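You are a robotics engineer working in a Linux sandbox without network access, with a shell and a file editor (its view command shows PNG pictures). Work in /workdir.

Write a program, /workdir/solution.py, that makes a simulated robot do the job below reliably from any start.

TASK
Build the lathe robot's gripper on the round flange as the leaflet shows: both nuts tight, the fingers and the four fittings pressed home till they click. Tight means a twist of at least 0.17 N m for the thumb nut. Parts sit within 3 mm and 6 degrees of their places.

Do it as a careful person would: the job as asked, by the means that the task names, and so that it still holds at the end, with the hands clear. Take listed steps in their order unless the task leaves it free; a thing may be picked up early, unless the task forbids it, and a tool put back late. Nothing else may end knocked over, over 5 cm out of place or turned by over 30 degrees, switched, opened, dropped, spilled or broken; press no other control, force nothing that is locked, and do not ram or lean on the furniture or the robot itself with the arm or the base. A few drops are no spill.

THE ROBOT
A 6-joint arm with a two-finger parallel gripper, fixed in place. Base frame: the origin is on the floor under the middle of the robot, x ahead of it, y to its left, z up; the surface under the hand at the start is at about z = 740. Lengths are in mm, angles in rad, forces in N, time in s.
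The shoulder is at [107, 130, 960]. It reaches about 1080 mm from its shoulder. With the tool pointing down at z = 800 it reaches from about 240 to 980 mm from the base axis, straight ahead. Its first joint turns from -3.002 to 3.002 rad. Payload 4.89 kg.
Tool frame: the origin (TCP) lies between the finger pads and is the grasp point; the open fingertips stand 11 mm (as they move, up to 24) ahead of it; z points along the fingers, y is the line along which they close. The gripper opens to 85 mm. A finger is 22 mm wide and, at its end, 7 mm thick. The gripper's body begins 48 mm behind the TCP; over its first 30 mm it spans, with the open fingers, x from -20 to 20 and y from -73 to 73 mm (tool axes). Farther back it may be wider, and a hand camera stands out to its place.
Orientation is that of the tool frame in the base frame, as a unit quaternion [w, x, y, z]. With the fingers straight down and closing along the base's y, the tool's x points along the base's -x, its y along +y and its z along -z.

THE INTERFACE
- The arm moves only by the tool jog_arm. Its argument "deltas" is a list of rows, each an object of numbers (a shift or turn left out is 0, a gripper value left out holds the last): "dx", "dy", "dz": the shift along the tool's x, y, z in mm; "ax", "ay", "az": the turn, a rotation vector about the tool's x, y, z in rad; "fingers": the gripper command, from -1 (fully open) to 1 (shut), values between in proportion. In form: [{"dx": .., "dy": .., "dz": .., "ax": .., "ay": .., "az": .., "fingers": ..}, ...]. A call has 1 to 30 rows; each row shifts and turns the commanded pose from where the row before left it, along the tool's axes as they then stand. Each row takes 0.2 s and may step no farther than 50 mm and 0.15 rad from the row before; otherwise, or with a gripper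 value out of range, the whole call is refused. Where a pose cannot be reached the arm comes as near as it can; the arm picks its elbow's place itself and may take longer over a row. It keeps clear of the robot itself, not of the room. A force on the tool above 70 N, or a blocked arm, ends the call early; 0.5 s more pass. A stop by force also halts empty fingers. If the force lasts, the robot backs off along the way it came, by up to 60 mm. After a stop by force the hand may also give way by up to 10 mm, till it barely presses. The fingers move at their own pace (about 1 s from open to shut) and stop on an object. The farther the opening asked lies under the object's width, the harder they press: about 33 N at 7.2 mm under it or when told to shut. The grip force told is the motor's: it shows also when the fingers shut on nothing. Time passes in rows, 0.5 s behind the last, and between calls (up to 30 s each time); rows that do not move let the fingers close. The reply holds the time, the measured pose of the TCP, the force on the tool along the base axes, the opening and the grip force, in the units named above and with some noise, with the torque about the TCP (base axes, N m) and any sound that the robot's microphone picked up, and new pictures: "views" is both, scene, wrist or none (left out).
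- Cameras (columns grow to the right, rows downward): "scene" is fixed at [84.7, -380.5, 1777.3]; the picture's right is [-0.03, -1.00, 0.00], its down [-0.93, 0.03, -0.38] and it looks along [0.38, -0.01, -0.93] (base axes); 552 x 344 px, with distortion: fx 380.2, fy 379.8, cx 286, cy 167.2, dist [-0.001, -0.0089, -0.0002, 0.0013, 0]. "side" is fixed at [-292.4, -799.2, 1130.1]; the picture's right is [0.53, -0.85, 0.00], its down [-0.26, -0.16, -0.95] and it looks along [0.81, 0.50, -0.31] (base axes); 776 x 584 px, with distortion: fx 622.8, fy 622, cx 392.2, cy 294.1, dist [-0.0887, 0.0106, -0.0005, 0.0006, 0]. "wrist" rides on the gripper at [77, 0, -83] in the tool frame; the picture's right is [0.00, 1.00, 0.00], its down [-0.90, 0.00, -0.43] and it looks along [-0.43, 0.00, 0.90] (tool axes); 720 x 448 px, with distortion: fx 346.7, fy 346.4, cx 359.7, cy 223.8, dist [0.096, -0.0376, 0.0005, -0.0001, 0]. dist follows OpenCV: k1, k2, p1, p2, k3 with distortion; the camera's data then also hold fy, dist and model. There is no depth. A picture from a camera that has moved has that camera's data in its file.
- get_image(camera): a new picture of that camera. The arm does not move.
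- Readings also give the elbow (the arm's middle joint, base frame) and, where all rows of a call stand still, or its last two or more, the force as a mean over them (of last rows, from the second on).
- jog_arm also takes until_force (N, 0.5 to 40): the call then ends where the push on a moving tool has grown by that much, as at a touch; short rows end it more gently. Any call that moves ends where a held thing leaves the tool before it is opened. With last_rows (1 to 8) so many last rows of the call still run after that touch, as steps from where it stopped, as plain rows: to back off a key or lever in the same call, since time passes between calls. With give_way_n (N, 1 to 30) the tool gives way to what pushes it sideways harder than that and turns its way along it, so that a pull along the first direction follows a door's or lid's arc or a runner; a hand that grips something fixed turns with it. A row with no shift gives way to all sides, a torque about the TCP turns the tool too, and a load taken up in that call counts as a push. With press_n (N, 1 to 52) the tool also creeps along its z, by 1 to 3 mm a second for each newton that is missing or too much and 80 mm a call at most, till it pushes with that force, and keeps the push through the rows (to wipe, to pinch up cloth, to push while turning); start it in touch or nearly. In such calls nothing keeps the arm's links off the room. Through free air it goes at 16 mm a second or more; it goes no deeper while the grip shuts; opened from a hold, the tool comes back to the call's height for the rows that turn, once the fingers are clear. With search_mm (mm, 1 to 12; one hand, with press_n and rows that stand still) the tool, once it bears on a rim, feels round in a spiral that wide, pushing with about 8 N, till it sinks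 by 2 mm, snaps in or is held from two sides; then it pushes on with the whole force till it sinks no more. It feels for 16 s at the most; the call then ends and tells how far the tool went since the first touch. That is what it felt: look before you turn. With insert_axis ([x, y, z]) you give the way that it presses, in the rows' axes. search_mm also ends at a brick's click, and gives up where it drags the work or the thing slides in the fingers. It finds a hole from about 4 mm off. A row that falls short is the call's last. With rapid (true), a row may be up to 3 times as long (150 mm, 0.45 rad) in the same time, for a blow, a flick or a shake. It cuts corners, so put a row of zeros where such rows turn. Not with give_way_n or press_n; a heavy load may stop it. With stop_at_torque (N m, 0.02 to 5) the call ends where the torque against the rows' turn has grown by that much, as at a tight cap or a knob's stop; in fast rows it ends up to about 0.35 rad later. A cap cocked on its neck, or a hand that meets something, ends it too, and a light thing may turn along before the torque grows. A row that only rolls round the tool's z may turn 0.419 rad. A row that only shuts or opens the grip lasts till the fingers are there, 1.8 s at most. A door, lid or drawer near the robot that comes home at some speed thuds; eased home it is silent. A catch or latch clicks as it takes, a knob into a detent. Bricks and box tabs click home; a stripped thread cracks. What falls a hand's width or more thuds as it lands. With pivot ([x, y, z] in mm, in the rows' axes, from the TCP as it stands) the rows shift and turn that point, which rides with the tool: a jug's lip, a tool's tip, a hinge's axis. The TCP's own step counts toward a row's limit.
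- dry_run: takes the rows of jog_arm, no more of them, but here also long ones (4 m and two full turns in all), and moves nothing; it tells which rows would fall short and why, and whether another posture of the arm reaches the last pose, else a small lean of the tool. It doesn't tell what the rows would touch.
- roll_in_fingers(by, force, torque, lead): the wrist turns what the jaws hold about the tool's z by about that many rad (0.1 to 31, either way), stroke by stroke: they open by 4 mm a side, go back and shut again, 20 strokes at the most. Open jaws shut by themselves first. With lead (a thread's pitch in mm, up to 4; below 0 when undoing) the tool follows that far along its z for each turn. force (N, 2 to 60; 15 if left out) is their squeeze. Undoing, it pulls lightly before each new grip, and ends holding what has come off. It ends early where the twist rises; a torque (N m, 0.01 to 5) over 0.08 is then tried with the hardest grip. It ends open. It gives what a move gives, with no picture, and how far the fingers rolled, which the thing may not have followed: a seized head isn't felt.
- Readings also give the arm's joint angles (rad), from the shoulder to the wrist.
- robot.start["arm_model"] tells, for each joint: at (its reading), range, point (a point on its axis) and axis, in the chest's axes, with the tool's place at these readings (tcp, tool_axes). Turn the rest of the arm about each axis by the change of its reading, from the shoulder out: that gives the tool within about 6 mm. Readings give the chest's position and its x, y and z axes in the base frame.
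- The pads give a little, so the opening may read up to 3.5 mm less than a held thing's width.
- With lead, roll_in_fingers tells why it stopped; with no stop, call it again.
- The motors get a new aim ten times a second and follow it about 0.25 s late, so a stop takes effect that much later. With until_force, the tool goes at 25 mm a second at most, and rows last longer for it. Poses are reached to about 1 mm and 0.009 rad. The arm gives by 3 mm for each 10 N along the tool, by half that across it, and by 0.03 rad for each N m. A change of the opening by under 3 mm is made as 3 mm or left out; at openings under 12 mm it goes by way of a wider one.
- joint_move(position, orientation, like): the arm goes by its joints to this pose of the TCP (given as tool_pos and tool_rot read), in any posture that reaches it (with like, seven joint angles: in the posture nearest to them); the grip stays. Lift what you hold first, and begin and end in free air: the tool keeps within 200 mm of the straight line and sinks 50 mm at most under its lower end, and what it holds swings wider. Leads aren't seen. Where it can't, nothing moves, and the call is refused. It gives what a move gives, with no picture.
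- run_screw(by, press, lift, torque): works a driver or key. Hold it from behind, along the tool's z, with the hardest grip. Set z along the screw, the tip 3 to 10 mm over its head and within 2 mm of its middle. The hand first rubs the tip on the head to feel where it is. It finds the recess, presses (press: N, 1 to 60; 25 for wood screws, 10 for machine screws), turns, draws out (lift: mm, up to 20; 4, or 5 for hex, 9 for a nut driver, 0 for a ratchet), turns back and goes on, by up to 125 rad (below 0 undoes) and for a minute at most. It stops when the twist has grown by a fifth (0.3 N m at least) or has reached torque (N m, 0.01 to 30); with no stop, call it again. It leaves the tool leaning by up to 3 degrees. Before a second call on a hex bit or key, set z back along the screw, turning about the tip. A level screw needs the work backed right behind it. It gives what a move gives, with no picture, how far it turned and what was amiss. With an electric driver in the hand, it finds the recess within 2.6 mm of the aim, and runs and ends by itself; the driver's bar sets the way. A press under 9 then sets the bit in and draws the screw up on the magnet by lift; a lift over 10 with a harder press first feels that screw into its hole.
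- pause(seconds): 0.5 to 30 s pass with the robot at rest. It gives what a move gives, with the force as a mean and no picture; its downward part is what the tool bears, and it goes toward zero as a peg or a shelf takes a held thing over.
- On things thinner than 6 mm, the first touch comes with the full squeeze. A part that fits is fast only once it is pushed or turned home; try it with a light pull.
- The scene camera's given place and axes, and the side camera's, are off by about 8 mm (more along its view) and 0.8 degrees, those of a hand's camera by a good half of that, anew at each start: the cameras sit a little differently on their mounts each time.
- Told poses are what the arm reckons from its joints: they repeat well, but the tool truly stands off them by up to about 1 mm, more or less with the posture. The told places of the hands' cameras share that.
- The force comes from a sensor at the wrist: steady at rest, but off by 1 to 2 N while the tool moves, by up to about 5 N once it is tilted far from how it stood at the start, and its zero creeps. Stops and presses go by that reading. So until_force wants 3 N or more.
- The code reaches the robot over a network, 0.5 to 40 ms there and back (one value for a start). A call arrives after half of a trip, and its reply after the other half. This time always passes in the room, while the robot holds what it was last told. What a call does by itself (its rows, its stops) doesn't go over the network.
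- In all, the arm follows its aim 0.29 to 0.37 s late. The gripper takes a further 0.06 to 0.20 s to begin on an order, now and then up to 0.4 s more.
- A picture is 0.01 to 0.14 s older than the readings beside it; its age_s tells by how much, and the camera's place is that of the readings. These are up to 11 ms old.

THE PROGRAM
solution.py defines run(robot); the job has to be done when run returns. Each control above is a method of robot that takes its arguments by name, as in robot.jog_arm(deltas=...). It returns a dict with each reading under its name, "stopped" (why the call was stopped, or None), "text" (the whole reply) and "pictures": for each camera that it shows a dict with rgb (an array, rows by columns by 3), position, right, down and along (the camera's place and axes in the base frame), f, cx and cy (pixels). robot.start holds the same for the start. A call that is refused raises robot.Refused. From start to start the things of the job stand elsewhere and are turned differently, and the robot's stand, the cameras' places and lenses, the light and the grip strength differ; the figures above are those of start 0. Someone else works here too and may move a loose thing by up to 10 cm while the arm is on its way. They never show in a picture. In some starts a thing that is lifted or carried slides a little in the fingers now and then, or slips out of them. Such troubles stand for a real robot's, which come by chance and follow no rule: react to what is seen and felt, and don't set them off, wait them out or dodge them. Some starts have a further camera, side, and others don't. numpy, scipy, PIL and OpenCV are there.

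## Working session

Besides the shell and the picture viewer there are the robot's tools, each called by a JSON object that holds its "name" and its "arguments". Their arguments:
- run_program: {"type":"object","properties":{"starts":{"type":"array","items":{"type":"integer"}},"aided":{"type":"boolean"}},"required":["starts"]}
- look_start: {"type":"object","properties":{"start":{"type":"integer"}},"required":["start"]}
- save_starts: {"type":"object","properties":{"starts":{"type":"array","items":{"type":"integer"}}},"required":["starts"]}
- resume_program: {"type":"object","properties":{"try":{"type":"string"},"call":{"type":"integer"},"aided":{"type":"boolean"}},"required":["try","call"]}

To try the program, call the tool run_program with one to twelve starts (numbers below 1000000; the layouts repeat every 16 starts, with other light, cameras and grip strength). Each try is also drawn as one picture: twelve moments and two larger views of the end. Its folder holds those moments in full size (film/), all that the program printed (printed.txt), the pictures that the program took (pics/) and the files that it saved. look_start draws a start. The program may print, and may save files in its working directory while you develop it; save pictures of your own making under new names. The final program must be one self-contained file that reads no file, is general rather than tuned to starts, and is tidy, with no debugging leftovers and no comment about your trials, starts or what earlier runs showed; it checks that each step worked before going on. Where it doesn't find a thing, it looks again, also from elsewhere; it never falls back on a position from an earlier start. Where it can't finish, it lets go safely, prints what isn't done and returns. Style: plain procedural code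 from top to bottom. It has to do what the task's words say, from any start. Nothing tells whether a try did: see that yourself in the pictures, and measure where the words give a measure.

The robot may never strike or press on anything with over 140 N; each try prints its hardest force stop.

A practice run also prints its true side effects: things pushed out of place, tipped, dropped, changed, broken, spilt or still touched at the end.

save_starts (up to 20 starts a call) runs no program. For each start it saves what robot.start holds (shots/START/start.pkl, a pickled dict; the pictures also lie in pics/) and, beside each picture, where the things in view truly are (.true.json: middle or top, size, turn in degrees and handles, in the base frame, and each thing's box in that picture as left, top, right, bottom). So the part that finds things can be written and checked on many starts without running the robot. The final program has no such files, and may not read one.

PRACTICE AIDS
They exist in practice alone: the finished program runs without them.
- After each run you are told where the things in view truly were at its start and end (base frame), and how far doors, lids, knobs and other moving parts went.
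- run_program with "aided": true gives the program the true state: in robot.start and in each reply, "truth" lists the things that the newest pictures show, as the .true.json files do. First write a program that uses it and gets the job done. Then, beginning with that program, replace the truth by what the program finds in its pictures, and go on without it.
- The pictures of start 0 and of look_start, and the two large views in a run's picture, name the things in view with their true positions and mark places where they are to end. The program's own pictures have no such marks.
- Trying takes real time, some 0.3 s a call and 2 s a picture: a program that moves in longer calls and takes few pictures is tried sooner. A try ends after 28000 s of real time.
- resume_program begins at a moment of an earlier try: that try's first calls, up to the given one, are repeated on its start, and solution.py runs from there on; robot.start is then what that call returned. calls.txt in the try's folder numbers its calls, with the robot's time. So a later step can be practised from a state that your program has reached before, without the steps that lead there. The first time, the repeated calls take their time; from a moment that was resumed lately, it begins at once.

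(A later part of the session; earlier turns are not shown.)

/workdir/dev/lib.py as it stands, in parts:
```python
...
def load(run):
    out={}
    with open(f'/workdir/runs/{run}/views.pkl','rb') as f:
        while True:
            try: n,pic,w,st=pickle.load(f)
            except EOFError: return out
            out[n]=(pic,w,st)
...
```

{"name": "run_program", "arguments": {"starts": [231,232,233,234,235,236,237,239]}}

```text
start 231: the program ran to its end; ended at 1248 s after 636 calls; force stops 0; side effects: none; picture: runs/036_start231/film.png
truly, at the start (base frame, mm): coil spring middle [706.0, -270.0, 747.0], turned 41.0 degrees; cylinder housing middle [1023.0, -275.0, 755.0], turned 87.0 degrees; piston middle [668.0, -210.0, 758.0], turned 132.0 degrees; jaw guide middle [812.0, 62.0, 752.0], turned 94.0 degrees; brass wedge middle [909.0, -82.0, 748.0], turned 87.0 degrees; cover plate middle [726.0, -83.0, 744.0], turned 17.0 degrees; sliding jaw middle [479.0, -375.0, 761.0], turned -73.0 degrees; grip pad middle [625.0, -501.0, 756.0], turned 99.0 degrees; sliding jaw middle [438.0, -328.0, 761.0], turned -119.0 degrees; grip pad middle [372.0, -358.0, 756.0], turned -107.0 degrees; gripper finger middle [494.0, -148.0, 764.0], turned -126.0 degrees; thumb nut middle [540.0, -647.0, 756.0], turned -167.0 degrees; gripper finger middle [313.0, -626.0, 764.0], turned 101.0 degrees; thumb nut middle [309.0, -370.0, 756.0], turned 30.0 degrees; red air valve middle [593.0, -465.0, 760.0], turned 98.0 degrees; brass nozzle middle [500.0, -525.0, 784.0], turned -135.0 degrees
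truly, at the end (base frame, mm): coil spring middle [595.0, -311.0, 783.0], turned -169.0 degrees; cylinder housing middle [594.0, -311.0, 791.0], turned -135.0 degrees; piston middle [594.0, -311.0, 808.0], turned 147.0 degrees; jaw guide middle [594.0, -312.0, 818.0], turned -135.0 degrees; brass wedge middle [594.0, -312.0, 820.0], turned -135.0 degrees; cover plate middle [594.0, -311.0, 834.0], turned 45.0 degrees; sliding jaw middle [580.0, -326.0, 833.0], turned -135.0 degrees; grip pad middle [583.0, -323.0, 874.0], turned -135.0 degrees; sliding jaw middle [610.0, -296.0, 833.0], turned 45.0 degrees; grip pad middle [607.0, -299.0, 874.0], turned 45.0 degrees; gripper finger middle [578.0, -328.0, 862.0], turned -135.0 degrees; thumb nut middle [631.0, -274.0, 854.0], turned -105.0 degrees; gripper finger middle [611.0, -295.0, 862.0], turned 45.0 degrees; thumb nut middle [557.0, -348.0, 854.0], turned -47.0 degrees; red air valve middle [535.0, -297.0, 783.0], turned 98.0 degrees; brass nozzle middle [653.0, -325.0, 802.0], turned -121.0 degrees
The gripper is built.

start 232: the program ran to its end; ended at 1442 s after 685 calls; force stops 0; side effects: none; picture: runs/036_start232/film.png
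truly, at the start (base frame, mm): coil spring middle [937.0, -191.0, 747.0], turned 32.0 degrees; cylinder housing middle [645.0, -63.0, 755.0], turned -27.0 degrees; piston middle [859.0, -254.0, 758.0], turned -146.0 degrees; jaw guide middle [464.0, -235.0, 752.0], turned 93.0 degrees; brass wedge middle [778.0, -36.0, 748.0], turned 22.0 degrees; cover plate middle [807.0, -170.0, 744.0], turned -136.0 degrees; sliding jaw middle [351.0, -419.0, 761.0], turned 69.0 degrees; grip pad middle [393.0, -689.0, 756.0], turned -118.0 degrees; sliding jaw middle [681.0, -372.0, 761.0], turned -174.0 degrees; grip pad middle [275.0, -476.0, 756.0], turned 162.0 degrees; gripper finger middle [409.0, -437.0, 764.0], turned 42.0 degrees; thumb nut middle [508.0, -624.0, 756.0], turned 29.0 degrees; gripper finger middle [456.0, -470.0, 764.0], turned 89.0 degrees; thumb nut middle [366.0, -622.0, 756.0], turned 42.0 degrees; red air valve middle [731.0, -274.0, 760.0], turned 20.0 degrees; brass nozzle middle [500.0, -525.0, 784.0], turned -135.0 degrees
truly, at the end (base frame, mm): coil spring middle [594.0, -311.0, 783.0], turned 46.0 degrees; cylinder housing middle [594.0, -311.0, 791.0], turned 45.0 degrees; piston middle [594.0, -311.0, 808.0], turned -159.0 degrees; jaw guide middle [594.0, -311.0, 818.0], turned -135.0 degrees; brass wedge middle [593.0, -311.0, 820.0], turned 46.0 degrees; cover plate middle [594.0, -310.0, 834.0], turned -135.0 degrees; sliding jaw middle [579.0, -326.0, 833.0], turned -135.0 degrees; grip pad middle [605.0, -299.0, 874.0], turned 45.0 degrees; sliding jaw middle [608.0, -297.0, 833.0], turned 45.0 degrees; grip pad middle [581.0, -323.0, 874.0], turned -135.0 degrees; gripper finger middle [609.0, -295.0, 862.0], turned 45.0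 degrees; thumb nut middle [557.0, -348.0, 854.0], turned -61.0 degrees; gripper finger middle [577.0, -327.0, 862.0], turned -134.0 degrees; thumb nut middle [631.0, -274.0, 854.0], turned 113.0 degrees; red air valve middle [535.0, -297.0, 783.0], turned 9.0 degrees; brass nozzle middle [653.0, -325.0, 802.0], turned -126.0 degrees
The brass nozzle slipped from the fingers and is looked for.
The gripper is built.

start 233: the program ran to its end; ended at 1201 s after 600 calls; force stops 0; side effects: none; picture: runs/036_start233/film.png
truly, at the start (base frame, mm): coil spring middle [525.0, -291.0, 747.0], turned 168.0 degrees; cylinder housing middle [562.0, -108.0, 755.0], turned 131.0 degrees; piston middle [862.0, -308.0, 758.0], turned 120.0 degrees; jaw guide middle [646.0, -306.0, 752.0], turned -165.0 degrees; brass wedge middle [627.0, -16.0, 748.0], turned -21.0 degrees; cover plate middle [729.0, -131.0, 744.0], turned -30.0 degrees; sliding jaw middle [363.0, -251.0, 761.0], turned -108.0 degrees; grip pad middle [248.0, -509.0, 756.0], turned -99.0 degrees; sliding jaw middle [93.0, -686.0, 761.0], turned -166.0 degrees; grip pad middle [305.0, -522.0, 756.0], turned 63.0 degrees; gripper finger middle [236.0, -413.0, 764.0], turned -44.0 degrees; thumb nut middle [333.0, -407.0, 756.0], turned -32.0 degrees; gripper finger middle [171.0, -723.0, 764.0], turned 22.0 degrees; thumb nut middle [191.0, -456.0, 756.0], turned -160.0 degrees; red air valve middle [386.0, -504.0, 760.0], turned -29.0 degrees; brass nozzle middle [359.0, -596.0, 784.0], turned -135.0 degrees
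truly, at the end (base frame, mm): coil spring middle [453.0, -381.0, 783.0], turned 63.0 degrees; cylinder housing middle [453.0, -382.0, 791.0], turned 44.0 degrees; piston middle [453.0, -382.0, 808.0], turned 44.0 degrees; jaw guide middle [453.0, -382.0, 818.0], turned 45.0 degrees; brass wedge middle [453.0, -382.0, 820.0], turned -134.0 degrees; cover plate middle [452.0, -382.0, 834.0], turned -135.0 degrees; sliding jaw middle [438.0, -397.0, 833.0], turned -135.0 degrees; grip pad middle [465.0, -369.0, 874.0], turned 45.0 degrees; sliding jaw middle [468.0, -366.0, 833.0], turned 45.0 degrees; grip pad middle [441.0, -394.0, 874.0], turned -135.0 degrees; gripper finger middle [437.0, -398.0, 862.0], turned -135.0 degrees; thumb nut middle [416.0, -419.0, 854.0], turned -137.0 degrees; gripper finger middle [469.0, -365.0, 862.0], turned 45.0 degrees; thumb nut middle [489.0, -345.0, 854.0], turned 142.0 degrees; red air valve middle [393.0, -368.0, 783.0], turned -13.0 degrees; brass nozzle middle [512.0, -396.0, 802.0], turned -120.0 degrees
The gripper is built.

start 234: the program ran to its end; ended at 1464 s after 717 calls; force stops 0; side effects: none; picture: runs/036_start234/film.png
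truly, at the start (base frame, mm): coil spring middle [686.0, 14.0, 747.0], turned -11.0 degrees; cylinder housing middle [619.0, -120.0, 755.0], turned 54.0 degrees; piston middle [789.0, 62.0, 758.0], turned 94.0 degrees; jaw guide middle [735.0, -198.0, 752.0], turned -151.0 degrees; brass wedge middle [893.0, -174.0, 748.0], turned 115.0 degrees; cover plate middle [824.0, -271.0, 744.0], turned -124.0 degrees; sliding jaw middle [537.0, -592.0, 761.0], turned 157.0 degrees; grip pad middle [435.0, -247.0, 756.0], turned 111.0 degrees; sliding jaw middle [761.0, -354.0, 761.0], turned -160.0 degrees; grip pad middle [607.0, -446.0, 756.0], turned -72.0 degrees; gripper finger middle [683.0, -434.0, 764.0], turned 5.0 degrees; thumb nut middle [274.0, -445.0, 756.0], turned -48.0 degrees; gripper finger middle [422.0, -633.0, 764.0], turned 126.0 degrees; thumb nut middle [559.0, -422.0, 756.0], turned 50.0 degrees; red air valve middle [476.0, -416.0, 760.0], turned -35.0 degrees; brass nozzle middle [500.0, -525.0, 784.0], turned -135.0 degrees
truly, at the end (base frame, mm): coil spring middle [594.0, -311.0, 783.0], turned 4.0 degrees; cylinder housing middle [594.0, -311.0, 791.0], turned 45.0 degrees; piston middle [594.0, -311.0, 808.0], turned 48.0 degrees; jaw guide middle [594.0, -311.0, 818.0], turned -135.0 degrees; brass wedge middle [595.0, -310.0, 820.0], turned 45.0 degrees; cover plate middle [594.0, -311.0, 834.0], turned -135.0 degrees; sliding jaw middle [609.0, -296.0, 833.0], turned 45.0 degrees; grip pad middle [607.0, -298.0, 874.0], turned 44.0 degrees; sliding jaw middle [579.0, -325.0, 833.0], turned -135.0 degrees; grip pad middle [582.0, -322.0, 874.0], turned -137.0 degrees; gripper finger middle [578.0, -327.0, 862.0], turned -135.0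 degrees; thumb nut middle [631.0, -274.0, 854.0], turned 30.0 degrees; gripper finger middle [611.0, -295.0, 862.0], turned 44.0 degrees; thumb nut middle [557.0, -348.0, 854.0], turned 169.0 degrees; red air valve middle [535.0, -297.0, 783.0], turned -19.0 degrees; brass nozzle middle [653.0, -325.0, 802.0], turned -121.0 degrees
The wedge slipped from the fingers and is looked for.
The nut slipped from the fingers and is looked for.
The gripper is built.

start 235: the program ran to its end; ended at 1315 s after 628 calls; force stops 0; side effects: none; picture: runs/036_start235/film.png
truly, at the start (base frame, mm): coil spring middle [707.0, -15.0, 747.0], turned 139.0 degrees; cylinder housing middle [587.0, -115.0, 755.0], turned 153.0 degrees; piston middle [811.0, -40.0, 758.0], turned -74.0 degrees; jaw guide middle [773.0, -236.0, 752.0], turned 6.0 degrees; brass wedge middle [470.0, -282.0, 748.0], turned -14.0 degrees; cover plate middle [958.0, -87.0, 744.0], turned 118.0 degrees; sliding jaw middle [331.0, -553.0, 761.0], turned -94.0 degrees; grip pad middle [368.0, -372.0, 756.0], turned 19.0 degrees; sliding jaw middle [236.0, -445.0, 761.0], turned -18.0 degrees; grip pad middle [211.0, -577.0, 756.0], turned -146.0 degrees; gripper finger middle [504.0, -452.0, 764.0], turned 137.0 degrees; thumb nut middle [555.0, -441.0, 756.0], turned -136.0 degrees; gripper finger middle [408.0, -539.0, 764.0], turned 171.0 degrees; thumb nut middle [617.0, -431.0, 756.0], turned -21.0 degrees; red air valve middle [534.0, -233.0, 760.0], turned -175.0 degrees; brass nozzle middle [465.0, -560.0, 784.0], turned -135.0 degrees
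truly, at the end (base frame, mm): coil spring middle [559.0, -347.0, 783.0], turned 155.0 degrees; cylinder housing middle [559.0, -346.0, 791.0], turned 45.0 degrees; piston middle [559.0, -346.0, 808.0], turned -104.0 degrees; jaw guide middle [559.0, -346.0, 818.0], turned -135.0 degrees; brass wedge middle [559.0, -346.0, 820.0], turned -135.0 degrees; cover plate middle [559.0, -346.0, 834.0], turned 44.0 degrees; sliding jaw middle [544.0, -360.0, 833.0], turned -135.0 degrees; grip pad middle [547.0, -357.0, 874.0], turned -135.0 degrees; sliding jaw middle [575.0, -331.0, 833.0], turned 45.0 degrees; grip pad middle [572.0, -334.0, 874.0], turned 45.0 degrees; gripper finger middle [576.0, -329.0, 862.0], turned 45.0 degrees; thumb nut middle [522.0, -383.0, 854.0], turned -76.0 degrees; gripper finger middle [543.0, -361.0, 862.0], turned -135.0 degrees; thumb nut middle [596.0, -309.0, 854.0], turned -124.0 degrees; red air valve middle [499.0, -332.0, 783.0], turned -172.0 degrees; brass nozzle middle [618.0, -360.0, 802.0], turned -121.0 degrees
The gripper is built.

start 236: the program ran to its end; ended at 1510 s after 746 calls; force stops 0; side effects: none; picture: runs/036_start236/film.png
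truly, at the start (base frame, mm): coil spring middle [920.0, -428.0, 747.0], turned -122.0 degrees; cylinder housing middle [591.0, -229.0, 755.0], turned 91.0 degrees; piston middle [877.0, -169.0, 758.0], turned -110.0 degrees; jaw guide middle [780.0, -275.0, 752.0], turned -109.0 degrees; brass wedge middle [912.0, -278.0, 748.0], turned -56.0 degrees; cover plate middle [848.0, -392.0, 744.0], turned -146.0 degrees; sliding jaw middle [347.0, -442.0, 761.0], turned 70.0 degrees; grip pad middle [737.0, -540.0, 756.0], turned 129.0 degrees; sliding jaw middle [425.0, -458.0, 761.0], turned 99.0 degrees; grip pad middle [459.0, -418.0, 756.0], turned -35.0 degrees; gripper finger middle [344.0, -711.0, 764.0], turned -74.0 degrees; thumb nut middle [541.0, -321.0, 756.0], turned 140.0 degrees; gripper finger middle [618.0, -663.0, 764.0], turned -57.0 degrees; thumb nut middle [540.0, -742.0, 756.0], turned -8.0 degrees; red air valve middle [293.0, -505.0, 760.0], turned -107.0 degrees; brass nozzle middle [536.0, -631.0, 784.0], turned -135.0 degrees
truly, at the end (base frame, mm): coil spring middle [629.0, -417.0, 783.0], turned -93.0 degrees; cylinder housing middle [630.0, -417.0, 791.0], turned 45.0 degrees; piston middle [629.0, -417.0, 808.0], turned -142.0 degrees; jaw guide middle [630.0, -418.0, 818.0], turned -135.0 degrees; brass wedge middle [629.0, -418.0, 820.0], turned -135.0 degrees; cover plate middle [630.0, -417.0, 834.0], turned 45.0 degrees; sliding jaw middle [644.0, -403.0, 833.0], turned 46.0 degrees; grip pad middle [642.0, -406.0, 874.0], turned 45.0 degrees; sliding jaw middle [615.0, -433.0, 833.0], turned -135.0 degrees; grip pad middle [618.0, -430.0, 874.0], turned -135.0 degrees; gripper finger middle [645.0, -401.0, 862.0],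 turned 46.0 degrees; thumb nut middle [593.0, -454.0, 854.0], turned 34.0 degrees; gripper finger middle [614.0, -434.0, 862.0], turned -135.0 degrees; thumb nut middle [666.0, -380.0, 854.0], turned 51.0 degrees; red air valve middle [570.0, -403.0, 783.0], turned -77.0 degrees; brass nozzle middle [689.0, -431.0, 802.0], turned -122.0 degrees
The finger slipped from the fingers and is looked for.
The pad slipped from the fingers and is looked for.
The gripper is built.

start 237: the program ran to its end; ended at 1250 s after 645 calls; force stops 0; side effects: none; picture: runs/036_start237/film.png
truly, at the start (base frame, mm): coil spring middle [859.0, -124.0, 747.0], turned 84.0 degrees; cylinder housing middle [598.0, -136.0, 755.0], turned -167.0 degrees; piston middle [533.0, -263.0, 758.0], turned -95.0 degrees; jaw guide middle [677.0, -420.0, 752.0], turned -136.0 degrees; brass wedge middle [757.0, 7.0, 748.0], turned 41.0 degrees; cover plate middle [804.0, -220.0, 744.0], turned -35.0 degrees; sliding jaw middle [410.0, -428.0, 761.0], turned 142.0 degrees; grip pad middle [262.0, -540.0, 756.0], turned 44.0 degrees; sliding jaw middle [498.0, -662.0, 761.0], turned 179.0 degrees; grip pad middle [362.0, -328.0, 756.0], turned 154.0 degrees; gripper finger middle [252.0, -476.0, 764.0], turned -172.0 degrees; thumb nut middle [409.0, -541.0, 756.0], turned 125.0 degrees; gripper finger middle [436.0, -204.0, 764.0], turned -177.0 degrees; thumb nut middle [301.0, -445.0, 756.0], turned -99.0 degrees; red air valve middle [209.0, -507.0, 760.0], turned -122.0 degrees; brass nozzle middle [465.0, -560.0, 784.0], turned -135.0 degrees
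truly, at the end (base frame, mm): coil spring middle [558.0, -347.0, 783.0], turned 100.0 degrees; cylinder housing middle [559.0, -346.0, 791.0], turned 45.0 degrees; piston middle [559.0, -346.0, 808.0], turned 117.0 degrees; jaw guide middle [559.0, -346.0, 818.0], turned 45.0 degrees; brass wedge middle [559.0, -346.0, 820.0], turned -135.0 degrees; cover plate middle [559.0, -347.0, 834.0], turned -135.0 degrees; sliding jaw middle [544.0, -361.0, 833.0], turned -135.0 degrees; grip pad middle [571.0, -334.0, 874.0], turned 45.0 degrees; sliding jaw middle [574.0, -331.0, 833.0], turned 45.0 degrees; grip pad middle [546.0, -358.0, 874.0], turned -135.0 degrees; gripper finger middle [575.0, -330.0, 862.0], turned 45.0 degrees; thumb nut middle [522.0, -383.0, 854.0], turned 52.0 degrees; gripper finger middle [543.0, -362.0, 862.0], turned -135.0 degrees; thumb nut middle [596.0, -309.0, 854.0], turned -19.0 degrees; red air valve middle [499.0, -332.0, 783.0], turned -60.0 degrees; brass nozzle middle [618.0, -360.0, 802.0], turned -120.0 degrees
The gripper is built.

start 239: the program ran to its end; ended at 1722 s after 828 calls; force stops 0; side effects: none; picture: runs/036_start239/film.png
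truly, at the start (base frame, mm): coil spring middle [951.0, -253.0, 747.0], turned 57.0 degrees; cylinder housing middle [532.0, -269.0, 755.0], turned -38.0 degrees; piston middle [692.0, -107.0, 758.0], turned 162.0 degrees; jaw guide middle [667.0, -234.0, 752.0], turned -109.0 degrees; brass wedge middle [803.0, -360.0, 748.0], turned 15.0 degrees; cover plate middle [718.0, -439.0, 744.0], turned 49.0 degrees; sliding jaw middle [485.0, -347.0, 761.0], turned -7.0 degrees; grip pad middle [587.0, -600.0, 756.0], turned -135.0 degrees; sliding jaw middle [520.0, -816.0, 761.0], turned 109.0 degrees; grip pad middle [258.0, -580.0, 756.0], turned -110.0 degrees; gripper finger middle [432.0, -549.0, 764.0], turned 28.0 degrees; thumb nut middle [493.0, -585.0, 756.0], turned 86.0 degrees; gripper finger middle [484.0, -437.0, 764.0], turned -39.0 degrees; thumb nut middle [610.0, -552.0, 756.0], turned -7.0 degrees; red air valve middle [302.0, -489.0, 760.0], turned 148.0 degrees; brass nozzle middle [501.0, -666.0, 784.0], turned -135.0 degrees
truly, at the end (base frame, mm): coil spring middle [594.0, -452.0, 783.0], turned -18.0 degrees; cylinder housing middle [594.0, -452.0, 791.0], turned -135.0 degrees; piston middle [595.0, -452.0, 808.0], turned 131.0 degrees; jaw guide middle [594.0, -452.0, 818.0], turned -135.0 degrees; brass wedge middle [595.0, -452.0, 820.0], turned -135.0 degrees; cover plate middle [595.0, -452.0, 834.0], turned -135.0 degrees; sliding jaw middle [579.0, -467.0, 833.0], turned -134.0 degrees; grip pad middle [582.0, -464.0, 874.0], turned -136.0 degrees; sliding jaw middle [610.0, -437.0, 833.0], turned 45.0 degrees; grip pad middle [606.0, -440.0, 874.0], turned 44.0 degrees; gripper finger middle [611.0, -435.0, 862.0], turned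 45.0 degrees; thumb nut middle [631.0, -416.0, 854.0], turned -3.0 degrees; gripper finger middle [578.0, -468.0, 862.0], turned -134.0 degrees; thumb nut middle [557.0, -489.0, 854.0], turned 109.0 degrees; red air valve middle [535.0, -438.0, 783.0], turned 162.0 degrees; brass nozzle middle [654.0, -466.0, 802.0], turned -121.0 degrees
The jaw slipped from the fingers and is looked for.
The cover slipped from the fingers and is looked for.
The gripper is built.
```

```bash
cd /workdir; cmp solution.py runs/036_start239/solution.py && cmp solution.py runs/035_start222/solution.py && echo same; grep -n "open(\|import \|start [0-9]\|#DEV" solution.py; python - <<'E'
import glob,json,cv2,numpy as np
ims=[]
for d in sorted(glob.glob('runs/035_start*')+glob.glob('runs/036_start*')):
    best=None
    for f in sorted(glob.glob(d+'/pics/*_wrist.json'))[::-1]:
        j=json.load(open(f));a=np.array(j['along'])
        h=np.degrees(np.arctan2(a[1],a[0]))
        if abs(a[2]+np.sin(np.radians(54)))<0.03 and abs((h+45+180)%360-180)>70 and j['position'][2]>1060:
            best=f;break
    im=cv2.imread(best[:-4]+'png')[::-1,::-1][160:420,230:490].copy()
    im=cv2.resize(im,None,fx=1.3,fy=1.3,interpolation=cv2.INTER_CUBIC);cv2.putText(im,d[-3:],(4,20),0,0.6,(0,255,255),2);ims.append(im)
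cv2.imwrite('dev/o.png',np.vstack([np.hstack(ims[i:i+4]) for i in range(0,16,4)]))
E
```

```text
same
6:import cv2
7:import numpy as np
8:from numpy.linalg import inv, norm
9:from scipy.ndimage import gaussian_filter
10:from scipy.optimize import least_squares
11:from scipy.spatial import ConvexHull, KDTree
12:from scipy.spatial.transform import Rotation
```

View /workdir/dev/o.png

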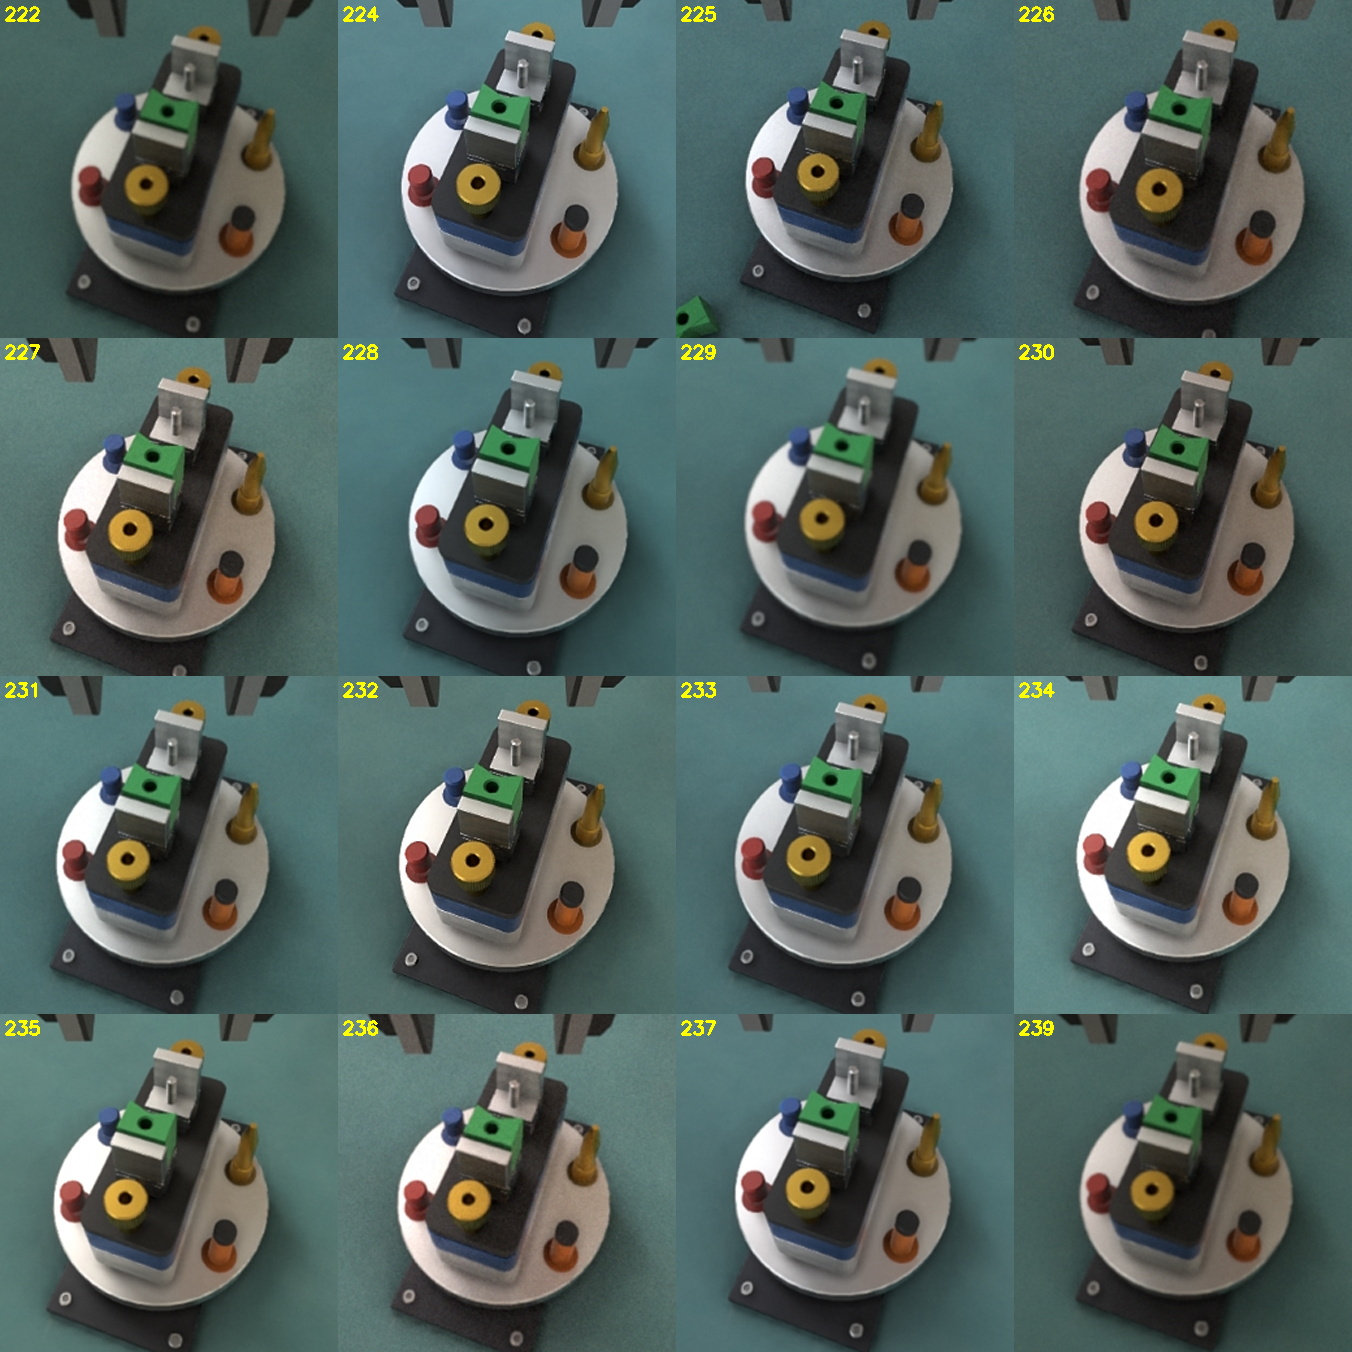

